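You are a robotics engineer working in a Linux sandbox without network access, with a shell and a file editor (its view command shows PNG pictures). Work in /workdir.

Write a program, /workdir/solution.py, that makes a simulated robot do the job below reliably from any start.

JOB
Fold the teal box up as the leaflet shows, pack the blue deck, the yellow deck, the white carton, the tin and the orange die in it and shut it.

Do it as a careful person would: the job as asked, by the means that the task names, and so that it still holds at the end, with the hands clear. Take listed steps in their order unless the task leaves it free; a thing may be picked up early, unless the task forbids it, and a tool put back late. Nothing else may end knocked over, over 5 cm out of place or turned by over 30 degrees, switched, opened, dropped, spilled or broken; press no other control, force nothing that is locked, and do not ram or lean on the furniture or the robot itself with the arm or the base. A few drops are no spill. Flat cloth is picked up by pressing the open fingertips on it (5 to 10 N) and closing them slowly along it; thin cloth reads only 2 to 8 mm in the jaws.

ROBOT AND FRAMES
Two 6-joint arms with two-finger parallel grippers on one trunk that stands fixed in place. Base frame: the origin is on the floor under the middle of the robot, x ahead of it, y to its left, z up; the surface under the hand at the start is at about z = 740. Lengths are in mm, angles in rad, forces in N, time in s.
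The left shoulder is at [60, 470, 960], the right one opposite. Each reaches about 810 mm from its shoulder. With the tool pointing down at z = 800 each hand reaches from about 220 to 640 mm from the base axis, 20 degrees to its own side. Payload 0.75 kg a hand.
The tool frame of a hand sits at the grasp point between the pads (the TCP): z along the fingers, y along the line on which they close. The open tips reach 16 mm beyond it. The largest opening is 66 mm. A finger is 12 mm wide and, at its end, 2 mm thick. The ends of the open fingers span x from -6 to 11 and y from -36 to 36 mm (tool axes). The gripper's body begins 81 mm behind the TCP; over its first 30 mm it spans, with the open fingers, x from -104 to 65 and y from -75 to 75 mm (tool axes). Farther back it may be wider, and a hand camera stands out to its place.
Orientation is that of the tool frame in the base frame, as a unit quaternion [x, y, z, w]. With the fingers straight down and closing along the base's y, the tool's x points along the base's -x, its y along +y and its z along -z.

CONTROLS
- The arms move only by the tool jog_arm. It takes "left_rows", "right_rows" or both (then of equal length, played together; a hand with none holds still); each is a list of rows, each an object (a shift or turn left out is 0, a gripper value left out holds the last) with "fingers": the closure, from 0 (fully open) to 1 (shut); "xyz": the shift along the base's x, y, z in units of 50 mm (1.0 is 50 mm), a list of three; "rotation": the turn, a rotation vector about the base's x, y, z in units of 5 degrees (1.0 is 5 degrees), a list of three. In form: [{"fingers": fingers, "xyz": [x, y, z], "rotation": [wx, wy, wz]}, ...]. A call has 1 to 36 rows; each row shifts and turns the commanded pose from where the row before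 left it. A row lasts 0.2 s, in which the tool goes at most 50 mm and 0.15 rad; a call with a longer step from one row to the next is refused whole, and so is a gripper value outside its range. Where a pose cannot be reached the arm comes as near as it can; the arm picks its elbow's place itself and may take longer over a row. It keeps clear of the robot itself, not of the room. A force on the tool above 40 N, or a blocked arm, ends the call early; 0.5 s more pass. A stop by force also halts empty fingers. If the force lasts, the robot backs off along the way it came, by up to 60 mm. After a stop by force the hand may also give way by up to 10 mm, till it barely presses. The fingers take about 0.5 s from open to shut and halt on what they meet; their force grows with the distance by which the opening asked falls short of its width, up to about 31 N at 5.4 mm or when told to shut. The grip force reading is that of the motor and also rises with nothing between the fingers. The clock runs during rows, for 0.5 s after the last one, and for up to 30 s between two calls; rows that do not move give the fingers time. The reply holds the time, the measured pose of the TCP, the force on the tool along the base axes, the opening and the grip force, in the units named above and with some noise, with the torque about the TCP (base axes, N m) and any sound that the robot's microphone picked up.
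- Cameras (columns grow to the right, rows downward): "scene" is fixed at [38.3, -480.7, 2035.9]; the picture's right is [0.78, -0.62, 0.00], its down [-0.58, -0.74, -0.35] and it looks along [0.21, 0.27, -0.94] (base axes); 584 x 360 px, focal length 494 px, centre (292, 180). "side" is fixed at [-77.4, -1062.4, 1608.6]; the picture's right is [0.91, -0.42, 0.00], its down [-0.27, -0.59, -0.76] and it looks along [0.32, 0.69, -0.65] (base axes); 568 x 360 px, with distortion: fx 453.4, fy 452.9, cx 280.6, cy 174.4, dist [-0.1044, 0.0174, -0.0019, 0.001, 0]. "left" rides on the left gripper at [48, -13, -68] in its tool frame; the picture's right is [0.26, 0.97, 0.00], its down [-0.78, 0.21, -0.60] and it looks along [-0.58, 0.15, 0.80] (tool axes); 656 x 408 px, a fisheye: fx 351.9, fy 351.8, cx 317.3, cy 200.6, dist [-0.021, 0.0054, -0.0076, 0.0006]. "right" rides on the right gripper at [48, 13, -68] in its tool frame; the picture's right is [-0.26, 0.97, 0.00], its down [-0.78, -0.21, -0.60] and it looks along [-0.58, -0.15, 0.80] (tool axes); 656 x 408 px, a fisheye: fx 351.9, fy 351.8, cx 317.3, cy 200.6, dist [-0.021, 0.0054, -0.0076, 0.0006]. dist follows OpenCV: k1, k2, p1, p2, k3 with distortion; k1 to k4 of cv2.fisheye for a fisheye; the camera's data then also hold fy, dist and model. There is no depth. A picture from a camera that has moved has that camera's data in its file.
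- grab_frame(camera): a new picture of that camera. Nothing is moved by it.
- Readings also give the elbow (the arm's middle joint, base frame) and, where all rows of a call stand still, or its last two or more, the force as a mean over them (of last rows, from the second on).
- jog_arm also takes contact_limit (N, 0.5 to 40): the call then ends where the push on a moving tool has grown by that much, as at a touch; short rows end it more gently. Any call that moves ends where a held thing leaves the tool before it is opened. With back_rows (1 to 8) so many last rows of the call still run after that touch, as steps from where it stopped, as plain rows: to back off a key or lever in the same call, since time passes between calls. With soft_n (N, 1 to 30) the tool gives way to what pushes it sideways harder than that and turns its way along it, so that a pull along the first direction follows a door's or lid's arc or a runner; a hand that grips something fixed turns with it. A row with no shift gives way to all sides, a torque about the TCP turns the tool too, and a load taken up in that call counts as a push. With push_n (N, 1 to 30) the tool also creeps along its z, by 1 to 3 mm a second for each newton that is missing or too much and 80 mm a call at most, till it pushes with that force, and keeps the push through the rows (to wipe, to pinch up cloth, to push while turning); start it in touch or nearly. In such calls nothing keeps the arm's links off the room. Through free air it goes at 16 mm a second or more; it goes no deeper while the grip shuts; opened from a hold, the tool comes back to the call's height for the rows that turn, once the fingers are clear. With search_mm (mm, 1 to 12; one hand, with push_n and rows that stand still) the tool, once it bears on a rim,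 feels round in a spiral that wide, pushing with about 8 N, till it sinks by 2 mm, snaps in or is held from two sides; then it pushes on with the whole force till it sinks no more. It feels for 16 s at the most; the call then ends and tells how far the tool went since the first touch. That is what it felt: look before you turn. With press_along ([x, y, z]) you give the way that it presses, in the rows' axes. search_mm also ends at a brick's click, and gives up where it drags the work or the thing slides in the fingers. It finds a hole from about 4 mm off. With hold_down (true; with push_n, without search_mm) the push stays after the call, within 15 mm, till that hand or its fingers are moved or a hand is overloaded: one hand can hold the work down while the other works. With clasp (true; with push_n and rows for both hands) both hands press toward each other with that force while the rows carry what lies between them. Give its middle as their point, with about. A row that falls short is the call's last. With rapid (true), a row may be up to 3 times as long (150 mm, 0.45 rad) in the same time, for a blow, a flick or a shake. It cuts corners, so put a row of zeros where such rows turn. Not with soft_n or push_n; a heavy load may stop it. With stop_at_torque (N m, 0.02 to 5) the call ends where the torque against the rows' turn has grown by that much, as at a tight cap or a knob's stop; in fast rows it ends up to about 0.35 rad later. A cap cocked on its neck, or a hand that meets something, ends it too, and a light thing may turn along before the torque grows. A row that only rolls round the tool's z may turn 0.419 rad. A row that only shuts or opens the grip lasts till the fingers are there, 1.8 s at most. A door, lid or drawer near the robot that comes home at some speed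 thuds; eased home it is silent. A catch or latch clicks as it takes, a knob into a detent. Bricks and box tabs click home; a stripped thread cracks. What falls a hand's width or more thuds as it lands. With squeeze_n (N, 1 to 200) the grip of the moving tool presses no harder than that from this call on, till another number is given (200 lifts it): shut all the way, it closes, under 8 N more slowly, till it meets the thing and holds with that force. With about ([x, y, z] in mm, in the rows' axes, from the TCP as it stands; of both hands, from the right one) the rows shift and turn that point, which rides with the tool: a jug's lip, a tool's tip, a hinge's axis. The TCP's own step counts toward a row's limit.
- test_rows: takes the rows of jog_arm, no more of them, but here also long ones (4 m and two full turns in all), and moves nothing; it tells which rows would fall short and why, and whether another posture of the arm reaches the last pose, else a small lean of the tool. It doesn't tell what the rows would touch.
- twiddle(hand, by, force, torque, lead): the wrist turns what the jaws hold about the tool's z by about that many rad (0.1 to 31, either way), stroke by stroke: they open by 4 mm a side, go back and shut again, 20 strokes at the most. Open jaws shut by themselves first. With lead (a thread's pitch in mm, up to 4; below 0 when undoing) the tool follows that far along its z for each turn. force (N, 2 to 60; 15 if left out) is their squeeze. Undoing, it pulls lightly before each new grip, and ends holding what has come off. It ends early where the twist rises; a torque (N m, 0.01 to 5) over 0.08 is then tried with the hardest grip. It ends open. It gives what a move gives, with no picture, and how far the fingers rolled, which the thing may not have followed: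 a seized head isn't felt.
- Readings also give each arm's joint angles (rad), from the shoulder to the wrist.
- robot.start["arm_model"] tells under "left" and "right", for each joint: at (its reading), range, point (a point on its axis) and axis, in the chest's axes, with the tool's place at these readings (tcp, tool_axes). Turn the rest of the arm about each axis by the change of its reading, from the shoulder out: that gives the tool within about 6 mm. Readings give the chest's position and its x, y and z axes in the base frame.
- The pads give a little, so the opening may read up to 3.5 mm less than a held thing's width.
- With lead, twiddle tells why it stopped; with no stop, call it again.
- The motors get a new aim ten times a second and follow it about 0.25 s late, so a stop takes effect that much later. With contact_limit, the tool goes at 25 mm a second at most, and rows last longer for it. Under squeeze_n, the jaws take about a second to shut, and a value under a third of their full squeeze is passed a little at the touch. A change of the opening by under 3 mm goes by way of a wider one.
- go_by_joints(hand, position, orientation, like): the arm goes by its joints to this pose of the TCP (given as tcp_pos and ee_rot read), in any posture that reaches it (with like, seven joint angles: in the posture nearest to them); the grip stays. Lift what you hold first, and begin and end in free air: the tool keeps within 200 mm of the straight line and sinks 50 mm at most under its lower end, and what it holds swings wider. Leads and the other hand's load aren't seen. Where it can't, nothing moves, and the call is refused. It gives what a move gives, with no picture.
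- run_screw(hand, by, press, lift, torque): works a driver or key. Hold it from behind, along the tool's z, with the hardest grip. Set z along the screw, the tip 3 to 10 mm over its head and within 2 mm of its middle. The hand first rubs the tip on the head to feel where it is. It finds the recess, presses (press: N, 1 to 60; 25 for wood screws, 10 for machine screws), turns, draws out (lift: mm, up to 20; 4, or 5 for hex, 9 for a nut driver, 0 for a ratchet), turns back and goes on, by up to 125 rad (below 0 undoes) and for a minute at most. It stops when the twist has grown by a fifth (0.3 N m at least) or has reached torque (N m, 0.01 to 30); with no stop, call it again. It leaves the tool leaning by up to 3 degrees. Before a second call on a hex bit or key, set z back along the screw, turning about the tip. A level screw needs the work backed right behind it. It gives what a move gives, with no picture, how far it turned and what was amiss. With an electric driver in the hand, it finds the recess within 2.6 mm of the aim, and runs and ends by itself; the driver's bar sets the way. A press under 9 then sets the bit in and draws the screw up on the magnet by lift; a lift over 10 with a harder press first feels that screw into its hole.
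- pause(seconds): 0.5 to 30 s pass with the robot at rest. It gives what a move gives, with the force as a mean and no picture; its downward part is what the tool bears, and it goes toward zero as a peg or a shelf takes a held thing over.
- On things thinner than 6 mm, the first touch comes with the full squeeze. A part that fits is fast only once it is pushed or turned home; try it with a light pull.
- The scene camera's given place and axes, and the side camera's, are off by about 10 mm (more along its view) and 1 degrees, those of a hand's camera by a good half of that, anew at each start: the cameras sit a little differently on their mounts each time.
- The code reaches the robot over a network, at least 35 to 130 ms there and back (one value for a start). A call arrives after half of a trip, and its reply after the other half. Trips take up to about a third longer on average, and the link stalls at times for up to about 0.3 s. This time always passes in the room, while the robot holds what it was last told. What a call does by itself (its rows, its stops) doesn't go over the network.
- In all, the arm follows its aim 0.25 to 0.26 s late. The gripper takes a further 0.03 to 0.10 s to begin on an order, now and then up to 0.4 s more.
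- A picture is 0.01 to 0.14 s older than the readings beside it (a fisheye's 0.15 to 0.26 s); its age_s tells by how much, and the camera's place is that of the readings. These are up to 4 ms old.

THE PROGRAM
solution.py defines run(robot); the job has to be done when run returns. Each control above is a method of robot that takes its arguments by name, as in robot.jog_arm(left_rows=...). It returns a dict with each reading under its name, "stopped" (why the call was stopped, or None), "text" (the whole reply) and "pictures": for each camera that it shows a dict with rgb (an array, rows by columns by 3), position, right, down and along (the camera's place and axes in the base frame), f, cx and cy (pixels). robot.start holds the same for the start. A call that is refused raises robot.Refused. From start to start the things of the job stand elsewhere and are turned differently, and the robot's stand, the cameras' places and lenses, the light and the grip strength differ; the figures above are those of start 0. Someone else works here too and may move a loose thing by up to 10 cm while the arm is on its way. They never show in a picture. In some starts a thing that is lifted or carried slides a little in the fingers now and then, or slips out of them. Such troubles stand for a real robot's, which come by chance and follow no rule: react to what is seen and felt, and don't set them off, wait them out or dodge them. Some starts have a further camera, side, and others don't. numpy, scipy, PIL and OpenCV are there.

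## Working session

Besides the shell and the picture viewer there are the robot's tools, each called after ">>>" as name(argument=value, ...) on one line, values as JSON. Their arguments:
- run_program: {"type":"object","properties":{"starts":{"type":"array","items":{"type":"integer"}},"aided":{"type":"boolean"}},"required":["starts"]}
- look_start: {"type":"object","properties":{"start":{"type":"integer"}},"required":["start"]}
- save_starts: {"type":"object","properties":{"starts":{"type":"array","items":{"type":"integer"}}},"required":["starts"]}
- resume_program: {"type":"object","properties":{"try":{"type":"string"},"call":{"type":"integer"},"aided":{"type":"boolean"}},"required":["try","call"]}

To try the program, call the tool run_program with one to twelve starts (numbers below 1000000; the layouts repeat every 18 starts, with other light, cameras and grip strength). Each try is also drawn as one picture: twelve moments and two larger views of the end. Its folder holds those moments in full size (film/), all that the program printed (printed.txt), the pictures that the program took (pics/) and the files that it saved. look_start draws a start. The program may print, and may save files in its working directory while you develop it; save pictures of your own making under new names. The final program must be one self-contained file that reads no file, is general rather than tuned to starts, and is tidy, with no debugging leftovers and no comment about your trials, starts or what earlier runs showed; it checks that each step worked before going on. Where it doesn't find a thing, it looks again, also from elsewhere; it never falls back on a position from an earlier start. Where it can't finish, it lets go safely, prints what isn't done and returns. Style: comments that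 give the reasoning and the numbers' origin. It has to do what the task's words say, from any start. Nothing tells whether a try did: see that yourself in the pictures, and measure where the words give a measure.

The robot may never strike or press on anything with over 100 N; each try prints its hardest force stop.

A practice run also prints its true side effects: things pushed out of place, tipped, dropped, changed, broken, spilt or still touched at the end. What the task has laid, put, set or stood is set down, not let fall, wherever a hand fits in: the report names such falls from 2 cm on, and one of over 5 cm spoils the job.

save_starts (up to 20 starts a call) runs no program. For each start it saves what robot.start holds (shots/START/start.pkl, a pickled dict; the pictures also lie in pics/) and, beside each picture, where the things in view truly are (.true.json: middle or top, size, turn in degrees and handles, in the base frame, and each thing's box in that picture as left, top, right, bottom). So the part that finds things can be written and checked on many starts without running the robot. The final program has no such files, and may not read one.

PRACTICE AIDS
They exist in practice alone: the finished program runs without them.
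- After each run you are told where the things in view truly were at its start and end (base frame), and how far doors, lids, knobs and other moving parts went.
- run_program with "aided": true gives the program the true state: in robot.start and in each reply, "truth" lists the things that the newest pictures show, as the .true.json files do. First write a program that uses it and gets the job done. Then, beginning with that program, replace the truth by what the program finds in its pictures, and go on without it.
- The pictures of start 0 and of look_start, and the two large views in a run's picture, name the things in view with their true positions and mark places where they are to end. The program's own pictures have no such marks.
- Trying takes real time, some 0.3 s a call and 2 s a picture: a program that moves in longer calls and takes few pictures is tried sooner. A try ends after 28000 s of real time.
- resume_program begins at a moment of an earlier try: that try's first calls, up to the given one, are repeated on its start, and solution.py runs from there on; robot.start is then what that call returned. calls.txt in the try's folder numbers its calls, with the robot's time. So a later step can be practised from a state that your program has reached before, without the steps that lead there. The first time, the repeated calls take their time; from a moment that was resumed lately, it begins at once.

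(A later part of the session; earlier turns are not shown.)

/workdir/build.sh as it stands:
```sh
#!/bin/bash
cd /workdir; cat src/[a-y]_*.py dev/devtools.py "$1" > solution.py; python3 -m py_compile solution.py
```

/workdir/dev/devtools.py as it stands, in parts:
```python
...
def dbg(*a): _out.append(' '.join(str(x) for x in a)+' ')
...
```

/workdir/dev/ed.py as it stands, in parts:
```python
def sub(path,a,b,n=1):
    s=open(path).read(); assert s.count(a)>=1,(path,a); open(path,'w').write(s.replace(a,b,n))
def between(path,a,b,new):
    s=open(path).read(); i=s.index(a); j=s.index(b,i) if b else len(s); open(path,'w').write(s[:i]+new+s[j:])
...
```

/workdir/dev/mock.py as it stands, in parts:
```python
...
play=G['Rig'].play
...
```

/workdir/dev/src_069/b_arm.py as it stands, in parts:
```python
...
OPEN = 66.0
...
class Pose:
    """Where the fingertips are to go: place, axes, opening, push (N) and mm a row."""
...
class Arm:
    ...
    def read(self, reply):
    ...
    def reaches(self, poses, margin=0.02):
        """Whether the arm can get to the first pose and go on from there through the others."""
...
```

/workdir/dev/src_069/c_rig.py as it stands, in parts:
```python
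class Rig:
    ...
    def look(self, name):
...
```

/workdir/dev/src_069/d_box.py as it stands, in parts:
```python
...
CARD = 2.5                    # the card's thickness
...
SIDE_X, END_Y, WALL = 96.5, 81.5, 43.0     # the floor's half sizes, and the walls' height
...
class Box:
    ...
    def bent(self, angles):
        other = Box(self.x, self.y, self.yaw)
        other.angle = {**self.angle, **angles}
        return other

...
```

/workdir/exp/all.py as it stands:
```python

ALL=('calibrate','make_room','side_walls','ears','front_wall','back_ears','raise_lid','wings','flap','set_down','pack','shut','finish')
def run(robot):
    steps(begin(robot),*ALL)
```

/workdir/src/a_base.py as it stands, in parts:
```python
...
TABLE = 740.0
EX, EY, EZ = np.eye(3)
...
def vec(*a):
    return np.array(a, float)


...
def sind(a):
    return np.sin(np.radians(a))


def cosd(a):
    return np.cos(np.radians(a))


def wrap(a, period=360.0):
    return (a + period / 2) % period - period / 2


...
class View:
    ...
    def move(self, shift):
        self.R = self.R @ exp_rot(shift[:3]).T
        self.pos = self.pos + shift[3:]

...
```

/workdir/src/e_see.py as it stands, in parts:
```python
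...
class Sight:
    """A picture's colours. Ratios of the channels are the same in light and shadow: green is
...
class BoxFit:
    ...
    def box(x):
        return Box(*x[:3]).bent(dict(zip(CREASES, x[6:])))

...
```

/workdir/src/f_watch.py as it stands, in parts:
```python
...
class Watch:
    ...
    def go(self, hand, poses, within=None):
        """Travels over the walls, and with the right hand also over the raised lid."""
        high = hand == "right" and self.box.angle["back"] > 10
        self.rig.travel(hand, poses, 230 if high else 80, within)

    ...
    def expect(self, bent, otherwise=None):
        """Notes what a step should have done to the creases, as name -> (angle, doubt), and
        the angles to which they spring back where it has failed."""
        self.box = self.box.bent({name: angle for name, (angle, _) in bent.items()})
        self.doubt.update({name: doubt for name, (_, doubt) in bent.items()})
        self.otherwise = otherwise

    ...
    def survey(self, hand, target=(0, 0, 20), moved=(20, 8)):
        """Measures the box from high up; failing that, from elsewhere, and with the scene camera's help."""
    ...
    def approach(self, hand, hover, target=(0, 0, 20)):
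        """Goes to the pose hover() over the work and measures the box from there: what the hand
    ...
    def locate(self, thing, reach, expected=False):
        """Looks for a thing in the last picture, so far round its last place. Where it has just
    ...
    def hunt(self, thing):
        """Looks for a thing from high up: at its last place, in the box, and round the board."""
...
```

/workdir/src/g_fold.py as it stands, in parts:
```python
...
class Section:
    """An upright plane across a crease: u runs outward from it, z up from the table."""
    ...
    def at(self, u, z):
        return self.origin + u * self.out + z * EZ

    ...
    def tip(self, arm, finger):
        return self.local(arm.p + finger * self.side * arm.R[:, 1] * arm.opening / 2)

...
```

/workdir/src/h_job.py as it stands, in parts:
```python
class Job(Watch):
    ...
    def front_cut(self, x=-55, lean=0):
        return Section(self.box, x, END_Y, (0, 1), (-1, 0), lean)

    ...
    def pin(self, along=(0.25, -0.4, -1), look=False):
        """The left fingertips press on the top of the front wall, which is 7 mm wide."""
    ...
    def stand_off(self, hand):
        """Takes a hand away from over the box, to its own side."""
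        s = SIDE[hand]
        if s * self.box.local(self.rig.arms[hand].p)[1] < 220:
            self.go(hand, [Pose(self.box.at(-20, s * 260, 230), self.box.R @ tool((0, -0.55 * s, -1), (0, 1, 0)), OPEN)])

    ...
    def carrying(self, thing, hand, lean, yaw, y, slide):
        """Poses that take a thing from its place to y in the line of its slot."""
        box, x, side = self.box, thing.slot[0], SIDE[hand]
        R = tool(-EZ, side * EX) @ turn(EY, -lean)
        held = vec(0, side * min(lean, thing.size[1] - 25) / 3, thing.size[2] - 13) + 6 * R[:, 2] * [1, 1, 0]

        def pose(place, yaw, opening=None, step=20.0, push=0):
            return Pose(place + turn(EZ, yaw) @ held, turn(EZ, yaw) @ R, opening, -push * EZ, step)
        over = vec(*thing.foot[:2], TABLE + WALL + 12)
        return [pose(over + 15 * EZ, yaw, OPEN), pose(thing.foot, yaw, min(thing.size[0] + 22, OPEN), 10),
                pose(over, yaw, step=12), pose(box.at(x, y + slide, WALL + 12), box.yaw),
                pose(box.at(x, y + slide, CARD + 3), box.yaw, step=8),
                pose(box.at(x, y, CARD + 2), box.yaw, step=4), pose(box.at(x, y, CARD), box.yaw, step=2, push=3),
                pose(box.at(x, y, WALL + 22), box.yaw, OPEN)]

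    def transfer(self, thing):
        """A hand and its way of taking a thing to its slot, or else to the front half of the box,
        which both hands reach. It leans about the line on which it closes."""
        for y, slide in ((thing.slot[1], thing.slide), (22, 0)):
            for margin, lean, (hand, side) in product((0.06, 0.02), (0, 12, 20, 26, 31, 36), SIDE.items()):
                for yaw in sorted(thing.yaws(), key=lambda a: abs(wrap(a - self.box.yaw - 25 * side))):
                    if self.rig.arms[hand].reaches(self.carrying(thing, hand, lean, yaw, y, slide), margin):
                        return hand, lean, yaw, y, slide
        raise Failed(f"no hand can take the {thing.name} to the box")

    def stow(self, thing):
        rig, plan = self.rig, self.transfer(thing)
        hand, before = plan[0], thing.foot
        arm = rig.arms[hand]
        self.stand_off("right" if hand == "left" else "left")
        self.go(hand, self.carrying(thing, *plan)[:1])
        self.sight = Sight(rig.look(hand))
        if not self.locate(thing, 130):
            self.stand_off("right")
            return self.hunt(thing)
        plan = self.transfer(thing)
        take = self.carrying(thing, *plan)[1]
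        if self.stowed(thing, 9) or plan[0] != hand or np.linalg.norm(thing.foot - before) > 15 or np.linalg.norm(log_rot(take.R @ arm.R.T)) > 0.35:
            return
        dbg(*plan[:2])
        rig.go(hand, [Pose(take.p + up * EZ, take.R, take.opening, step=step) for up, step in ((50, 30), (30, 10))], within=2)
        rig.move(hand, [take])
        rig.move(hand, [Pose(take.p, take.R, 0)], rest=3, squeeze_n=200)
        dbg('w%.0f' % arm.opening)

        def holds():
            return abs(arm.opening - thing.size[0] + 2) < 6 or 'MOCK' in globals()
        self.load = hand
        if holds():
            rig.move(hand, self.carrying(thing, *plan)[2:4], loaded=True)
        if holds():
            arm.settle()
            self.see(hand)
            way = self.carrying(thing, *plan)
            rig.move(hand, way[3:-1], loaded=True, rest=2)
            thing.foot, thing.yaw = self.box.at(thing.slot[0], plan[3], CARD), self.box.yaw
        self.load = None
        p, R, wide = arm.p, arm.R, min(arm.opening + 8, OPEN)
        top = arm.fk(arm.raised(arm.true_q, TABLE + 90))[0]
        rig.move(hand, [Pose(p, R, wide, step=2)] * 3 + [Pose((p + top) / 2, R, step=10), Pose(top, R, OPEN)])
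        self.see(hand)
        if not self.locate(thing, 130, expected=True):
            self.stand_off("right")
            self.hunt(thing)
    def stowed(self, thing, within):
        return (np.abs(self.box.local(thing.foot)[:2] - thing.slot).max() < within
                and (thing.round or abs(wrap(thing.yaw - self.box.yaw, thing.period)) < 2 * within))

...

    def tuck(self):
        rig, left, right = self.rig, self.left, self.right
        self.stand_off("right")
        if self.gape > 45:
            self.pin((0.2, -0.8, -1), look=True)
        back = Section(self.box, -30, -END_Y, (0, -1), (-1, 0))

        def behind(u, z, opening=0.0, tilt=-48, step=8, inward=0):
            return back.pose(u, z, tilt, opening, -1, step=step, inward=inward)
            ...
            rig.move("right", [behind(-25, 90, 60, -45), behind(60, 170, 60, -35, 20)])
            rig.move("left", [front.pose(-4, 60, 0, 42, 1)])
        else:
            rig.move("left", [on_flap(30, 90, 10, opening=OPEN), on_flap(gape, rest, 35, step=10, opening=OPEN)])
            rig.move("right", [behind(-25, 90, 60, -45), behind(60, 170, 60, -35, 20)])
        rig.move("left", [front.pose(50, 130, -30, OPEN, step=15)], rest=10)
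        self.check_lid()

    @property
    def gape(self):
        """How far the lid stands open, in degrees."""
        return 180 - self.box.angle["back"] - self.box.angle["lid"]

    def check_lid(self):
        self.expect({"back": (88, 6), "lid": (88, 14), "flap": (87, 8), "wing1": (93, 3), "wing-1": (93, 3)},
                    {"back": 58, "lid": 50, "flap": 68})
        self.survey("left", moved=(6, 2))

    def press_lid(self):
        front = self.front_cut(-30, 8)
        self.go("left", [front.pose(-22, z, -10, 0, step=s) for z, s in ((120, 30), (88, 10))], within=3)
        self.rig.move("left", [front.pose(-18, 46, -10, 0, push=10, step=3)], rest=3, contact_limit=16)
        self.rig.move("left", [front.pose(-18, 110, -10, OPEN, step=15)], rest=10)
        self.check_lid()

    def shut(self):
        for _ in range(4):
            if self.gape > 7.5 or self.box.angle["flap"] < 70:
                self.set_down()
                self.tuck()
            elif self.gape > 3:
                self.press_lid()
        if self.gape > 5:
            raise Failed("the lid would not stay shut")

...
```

```bash
cd /workdir; sed -n '/== set_down/,/== pack/p' runs/074_start23/trace.txt | cut -c1-200; echo; sed -n '/== set_down/,$p' runs/074_start218/trace.txt | cut -c1-200 | head -14; grep -h -o "<[a-z]* [0-9.]* [-0-9,]* e[-0-9,]*[ tilt0-9]*>" runs/07[34]_*/trace.txt | awk '{split($3,a,","); if (a[2]<50 && a[2]>-60 && a[1]>-70 && a[1]<70) {n[$1]++; x[$1]+=a[1]; y[$1]+=a[2]; yy[$1]+=a[2]*a[2]}} END {for (k in n) print k, n[k], x[k]/n[k], y[k]/n[k], sqrt(yy[k]/n[k]-(y[k]/n[k])^2)}'
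```

```text
== set_down 327 t=999
<blue 0.69 95,147,-1 e-5,-2,-2 > right 26 w52 [338r 45,-39,61 o52 SEE 0.83/1154 dz-0 e-1,1,0 B-8 | 356,-93,1 ]
[341r 41,-36,90 o66 SEE 0.62/728 dz-0 e-1,2,0 B-9 | 356,-93,1 ]
<blue 0.51 35,-30,2 e-4,-1,0 > <yell 0.81 10,141,-6 e-4,-1,0 > right 12 w52 [349r -36,-25,59 o52 BLIND 0.57/813 dz-0 e0,2,0 B-9 | 356,-93,1 ]
[352r -35,-40,90 o66 BLIND 0.56/1032 dz0 e0,1,-1 B-8 | 356,-93,1 ]
<yell 0.74 -38,-37,1 e-2,0,0 > <whit 0.76 25,238,3 e8,-4,0 > left 20 w40 [361l 40,43,70 o40 SEE 0.69/650 dz-3 e5,1,-1 | 356,-93,1 ]
[364l 48,38,87 o66 SEE 0.93/882 dz-3 e4,3,-1 | 361,-101,0 ]
<whit 0.73 51,26,7 e5,-9,5 tilt21 > <tin 0.82 98,247,1 e6,-1,0 > left 12 w45 [374l -47,46,68 o45 SEE 0.95/961 dz-3 e5,-4,-1 | 361,-101,0 ]
[377l -43,32,86 o66 SEE 0.95/1299 dz-3 e5,-1,-1 | 361,-101,0 ]
<tin 0.81 -43,26,0 e3,-1,0 > <oran 0.75 51,343,14 e8,-2,0 > left 20 w24 [384l 3,28,70 o24 SEE 0.80/524 dz-4 e5,-2,-1 | 361,-101,0 ]
[387l 0,25,85 o66 SEE 0.91/1054 dz-3 e5,-1,-1 | 361,-101,0 ]
<oran 0.63 1,28,3 e3,1,2 > == pack 387 t=1121

== set_down 302 t=907
<blue 0.61 137,246,-86 e0,-5,1 > left 36 w52 [310l 39,-16,63 o52 SEE 0.74/787 dz-3 e5,-3,-1 B-8 | 339,-93,0 B=36 be+=89 ]
[313l 37,-27,86 o66 SEE 0.85/979 dz-2 e5,-2,0 B-8 | 340,-94,-1 ]
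<blue 0.49 38,-35,0 e3,1,0 > <yell 0.72 135,150,88 e0,-3,1 > left 20 w52 [321l -36,-15,62 o52 SEE 0.80/367 dz-2 e6,-3,0 B-8 | 339,-94,-1 ]
[324l -34,-31,87 o66 SEE 0.94/909 dz-2 e5,-2,1 B-7 | 340,-95,-1 ]
<yell 0.71 -32,-36,0 e3,-1,1 > <whit 0.91 40,151,-86 e3,-2,-1 > <whit 0.79 39,148,-85 e2,-5,0 > <whit 0.93 40,152,-86 e3,-1,-1 > <whit 0.79 40,148,-85 e3,-5,0 > <whit 0.92 40,151,-86 e3,-2,-1 > <whit 
 [354r -35,-114,258 o66 SEE 0.89/1219 dz1 e6,-2,0 | 340,-95,-1 ]
<whit 0.93 38,152,-85 e3,-2,-1 > <whit 0.81 37,149,-84 e2,-5,0 > <whit 0.91 37,152,-85 e2,-2,-1 > <whit 0.82 37,149,-84 e2,-5,0 > <whit 0.92 38,152,-85 e3,-2,-1 > <whit 0.79 37,149,-84 e2,-5,0 > <whit
 [383r -33,-114,257 o66 SEE 0.88/1211 dz1 e6,-3,0 | 340,-95,-1 ]
<whit 0.90 38,152,-85 e3,-2,-1 > <whit 0.80 37,148,-83 e2,-6,1 > <whit 0.93 38,152,-85 e3,-2,-1 > <whit 0.81 38,149,-84 e3,-5,0 > <whit 0.91 38,152,-84 e3,-2,0 > <whit 0.77 37,148,-83 e2,-6,1 > <whit 
 FAILED the white carton is not in its place in the box
<blue 28 37.2857 -27.2143 19.373
<whit 35 48.0857 27.0286 6.57043
<yell 26 -35.3846 -36.4231 2.37249
<oran 24 1.20833 22.5 10.6497
<tin 24 -42.125 27.0833 2.73734
```

```bash
cd /workdir; cp -r src dev/src_074; cat dev/ed.py; grep -n "otherwise\|expect(" src/*.py | cut -c1-170
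```

```text
def sub(path,a,b,n=1):
    s=open(path).read(); assert s.count(a)>=1,(path,a); open(path,'w').write(s.replace(a,b,n))
def between(path,a,b,new):
    s=open(path).read(); i=s.index(a); j=s.index(b,i) if b else len(s); open(path,'w').write(s[:i]+new+s[j:])
A,B,C,D,E,W,G,J=['/workdir/src/'+n+'.py' for n in 'a_base b_arm c_rig d_box e_see f_watch g_fold h_job'.split()]
src/f_watch.py:50:        self.otherwise = self.sight = self.board = self.board_edge = self.table_edge = None
src/f_watch.py:118:    def expect(self, bent, otherwise=None):
src/f_watch.py:123:        self.otherwise = otherwise
src/f_watch.py:129:        boxes = [self.box] + ([self.box.bent(self.otherwise)] if self.otherwise else [])
src/f_watch.py:133:        self.box, self.otherwise = fit.box(fit.x), None
src/h_job.py:36:                    self.expect({name: (self.box.angle[name], 25) for name in creases})
src/h_job.py:132:        self.expect({name: (rest + (5 if rest < 10 and firm else 20 if rest < 19 else 35), 20)})
src/h_job.py:153:        self.expect({name: (80, 20)})
src/h_job.py:193:        self.expect({name: (max(now, 55), 20)})
src/h_job.py:278:        self.expect({"front": (72, 9), "top": (12, 8), "inner": (0, 3), "front ear1": (85, 5), "front ear-1": (88, 5)})
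src/h_job.py:283:        self.expect({"front": (51, 20), "top": (34, 12), "inner": (2, 4), "front ear1": (82, 5), "front ear-1": (86, 5)})
src/h_job.py:321:        self.expect({"front": (89, 8), "top": (83, 8), "inner": (96, 8), "front ear1": (87, 3), "front ear-1": (88, 3),
src/h_job.py:360:                    self.expect({"front": (89.5, 0.3), "top": (83, 0.3), "inner": (96, 0.3), "front ear1": (89.5, 0.3),
src/h_job.py:401:        self.expect({"back": (34, 15), "lid": (13, 8), "flap": (0, 3), "wing1": (0, 2), "wing-1": (0, 2)})
src/h_job.py:435:        self.expect({name: (55, 22), "back": (38, 5), "lid": (11, 4), "flap": (0, 4)})
src/h_job.py:467:        self.expect({name: (85, 12), "back": (self.box.angle["back"], 4), "lid": (self.box.angle["lid"], 4)})
src/h_job.py:496:        self.expect({"flap": (45, 20), "back": (32, 5), "lid": (13, 4)})
src/h_job.py:616:        self.expect({"back": (91, 1), "lid": (max(52, 89 - self.gape), 8), "flap": (self.box.angle["flap"], 6)}, {"lid": 80})
src/h_job.py:657:        self.expect({"back": (88, 6), "lid": (88, 14), "flap": (87, 8), "wing1": (93, 3), "wing-1": (93, 3)},
```

```bash
cd /workdir; python3 - <<'EOF'
exec(open('/workdir/dev/ed.py').read())
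sub(W,"        self.otherwise = self.sight = self.board = self.board_edge = self.table_edge = None","        self.otherwise = ()\n        self.sight = self.board = self.board_edge = self.table_edge = None")
sub(W,"def expect(self, bent, otherwise=None):","def expect(self, bent, *otherwise):")
sub(W,"boxes = [self.box] + ([self.box.bent(self.otherwise)] if self.otherwise else [])","boxes = [self.box, *map(self.box.bent, self.otherwise)]")
sub(W,"self.box, self.otherwise = fit.box(fit.x), None","self.box, self.otherwise = fit.box(fit.x), ()")
between(J,"    def tuck(self):","    @property\n    def gape",'''    def prop_lid(self):
        """The right hand's lower finger brings the back wall upright, and its upper one brings the
        lid half down. Gives that hand's poses, by the place of its upper fingertip."""
        rig, pinned = self.rig, self.gape > 45
        self.stand_off("right")
        if pinned:
            self.pin((0.2, -0.8, -1), look=True)
        back = Section(self.box, -30, -END_Y, (0, -1), (-1, 0))

        def behind(u, z, opening=60, tilt=-45, step=8, inward=0):
            return back.pose(u, z, tilt, opening, -1, step=step, inward=inward)
        self.go("right", [behind(215, 170, 0, -48, 30), behind(205, 70, 0, -48, 20)])
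        rig.move("right", [behind(150 * cosd(a), 150 * sind(a), 0, -48) for a in (25, 40, 55, 70, 88)])
        rig.move("right", [behind(-3, 105, step=5), behind(-6, 68, step=5), behind(-40, 72, step=3)])
        if pinned:
            rig.move("left", [Pose(self.left.p + 5 * EZ, self.left.R, step=4), self.front_cut(-30, 8).pose(45, 80, -42, 0, step=15)])
        self.expect({"back": (91, 1), "lid": (max(50, 89 - self.gape), 8), "flap": (self.box.angle["flap"], 6)},
                    {"lid": 80}, {"lid": 20})
        return behind

    def tuck_flap(self, behind):
        rig, left, front = self.rig, self.left, self.front_cut(-30, 8)
        gape, rest = self.gape, self.box.angle["flap"]
        hinge = vec(-2 * END_Y - WALL * cosd(self.box.angle["back"]), WALL + CARD / 2)

        def on_flap(most, angle, gap=0.0, push=0, step=4, opening=28):
            """The lower fingertip on the flap's outer face, with the lid open by so much at most."""
            lid = min(gape, most)
            down = vec(cosd(lid - angle), sind(lid - angle))
            u, z = hinge + 153 * vec(cosd(lid), sind(lid)) + 21 * down + (gap + CARD / 2) * vec(-down[1], down[0])
            return front.pose(u, z, -42, opening, 1, push=push, step=step)

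        def both(inward, *poses):
            for pose in poses:
                pose.push -= inward * front.out
            rig.play({"left": left.plan(poses), "right": self.right.plan([behind(-40, 72, inward=inward)])})
        rig.go("left", [on_flap(gape, rest, 35, step=20, opening=38), on_flap(gape, rest, 8, step=10, opening=38)], within=2)
        both(2, on_flap(gape, rest, -1, 2, 2))
        both(7, on_flap(min(gape - 2, 38), rest + 15, 0, 5, 2))
        both(11, on_flap(28, 92, 0, 4, 3))
        both(15, on_flap(19, 120, 0, 3, 3))
        self.note("left")
        both(15, on_flap(14, 120, 0, 2, 2))
        both(12, front.pose(-18, 52, -22, 38, 1, push=4, step=2))
        self.note("left")
        if front.tip(left, 1)[1] < 72:
            both(4, front.pose(-11, 50, -8, 38, 1, push=6, step=2))
            both(1, front.pose(-4, 51, 0, 42, 1, push=5, step=2), front.pose(-4, 45, 0, 42, 1, push=8, step=1))
            self.note("left")
            both(0, front.pose(-4, 60, 0, 42, 1))
        else:
            both(0, on_flap(30, 90, 10, opening=OPEN), on_flap(gape, rest, 35, step=10, opening=OPEN))
        rig.move("left", [front.pose(50, 130, -30, OPEN, step=15)], rest=10)

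    def tuck(self):
        behind = self.prop_lid()
        for _ in range(3):
            self.approach("left", lambda: self.front_cut(-30, 8).pose(70, 120, -50, OPEN, step=15))
            if self.gape > 60 or self.box.angle["flap"] < 15:
                break
            self.tuck_flap(behind)
            self.check_lid()
            if self.gape < 7.5:
                break
        self.rig.move("right", [behind(-25, 90), behind(60, 170, tilt=-35, step=20)], rest=5)
        self.check_lid()

''')
between(J,"    def check_lid(self):","    def press_lid",'''    def check_lid(self):
        self.expect({"back": (88, 6), "lid": (88, 14), "flap": (87, 8), "wing1": (93, 3), "wing-1": (93, 3)},
                    *({"back": back, "lid": lid, "flap": flap} for back, lid, flap in ((82, 58, 66), (48, 24, 56), (50, 52, 56), (50, 55, -20))))
        self.survey("left", moved=(6, 2))

''')
sub(J,'''if self.gape > 7.5 or self.box.angle["flap"] < 70:''','''if self.gape > 7.5:''')
# stow
between(J,"        over = vec(*thing.foot[:2], TABLE + WALL + 12)","    def transfer",'''        over, entry = vec(*thing.foot[:2], TABLE + WALL + 12), min(y + slide, 24)
        return [pose(over + 15 * EZ, yaw, OPEN), pose(thing.foot, yaw, min(thing.size[0] + 22, OPEN), 10),
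                pose(over, yaw, step=12), pose(box.at(x, entry, WALL + 12), box.yaw),
                pose(box.at(x, entry, 36), box.yaw, step=8), pose(box.at(x, y + slide, 28), box.yaw, step=5),
                pose(box.at(x, y + slide, CARD + 3), box.yaw, step=8),
                pose(box.at(x, y, CARD + 2), box.yaw, step=4), pose(box.at(x, y, CARD), box.yaw, step=2, push=3),
                pose(box.at(x, y, WALL + 22), box.yaw, OPEN)]

''')
sub(J,"product((0.06, 0.02), (0, 12,","product((0.04, 0.015), (0, 12,")
between(J,"        rig, plan = self.rig, self.transfer(thing)","        dbg(*plan[:2])",'''        rig, (hand, lean, yaw, y, slide) = self.rig, self.transfer(thing)
        arm, before = rig.arms[hand], thing.foot
        self.stand_off("right" if hand == "left" else "left")
        self.go(hand, self.carrying(thing, hand, lean, yaw, y, slide)[:1])
        self.sight = Sight(rig.look(hand))
        if not self.locate(thing, 130):
            self.stand_off("right")
            return self.hunt(thing)
        turned = 0 if thing.round else wrap(thing.yaw - yaw, thing.period)
        plan = hand, lean, yaw + turned, y, slide
        way = self.carrying(thing, *plan)
        take = way[1]
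        if self.stowed(thing, 9) or np.linalg.norm(thing.foot - before) > 15 or abs(turned) > 20 or not arm.reaches(way, 0):
            return
''')
sub(J,"self.box.at(thing.slot[0], plan[3], CARD)","self.box.at(thing.slot[0], y, CARD)")
EOF
cat dev/mockall.sh; time dev/mockall.sh 2>&1 | tail -22
```

```text
#!/bin/bash
for s in ${@:-$(seq 0 17)}; do echo $s; done | xargs -P2 -I{} sh -c 'echo {} $(OMP_NUM_THREADS=1 python3 /workdir/dev/mock.py {} 2>&1 | grep -E "mock ok|noview|Error|Failed|, in " | tail -4 | sed "s/.*line //; s/sol.//" | tr "\n" " " | cut -c1-220)' | sort -n
0 mock ok
1 mock ok
2 mock ok
3 mock ok
4 mock ok
5 mock ok
6 mock ok
7 mock ok
8 mock ok
9 mock ok
10 mock ok
11 mock ok
12 mock ok
13 mock ok
14 mock ok
15 mock ok
16 mock ok
17 mock ok
real	1m22.709s
user	2m42.104s
sys	0m0.883s
```

```bash
cd /workdir; python3 - <<'EOF'
exec(open('/workdir/dev/ed.py').read())
sub(J,"both(1, front.pose(-4, 51, 0, 42, 1, push=5, step=2), front.pose(-4, 45, 0, 42, 1, push=8, step=1))","both(3, front.pose(-1, 51, 0, 42, 1, push=5, step=2), front.pose(-1, 45, 0, 42, 1, push=8, step=1))")
EOF
./build.sh exp/all.py; python3 -c "import ast;ast.parse(open('solution.py').read())"
```

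```text
(no output)
```

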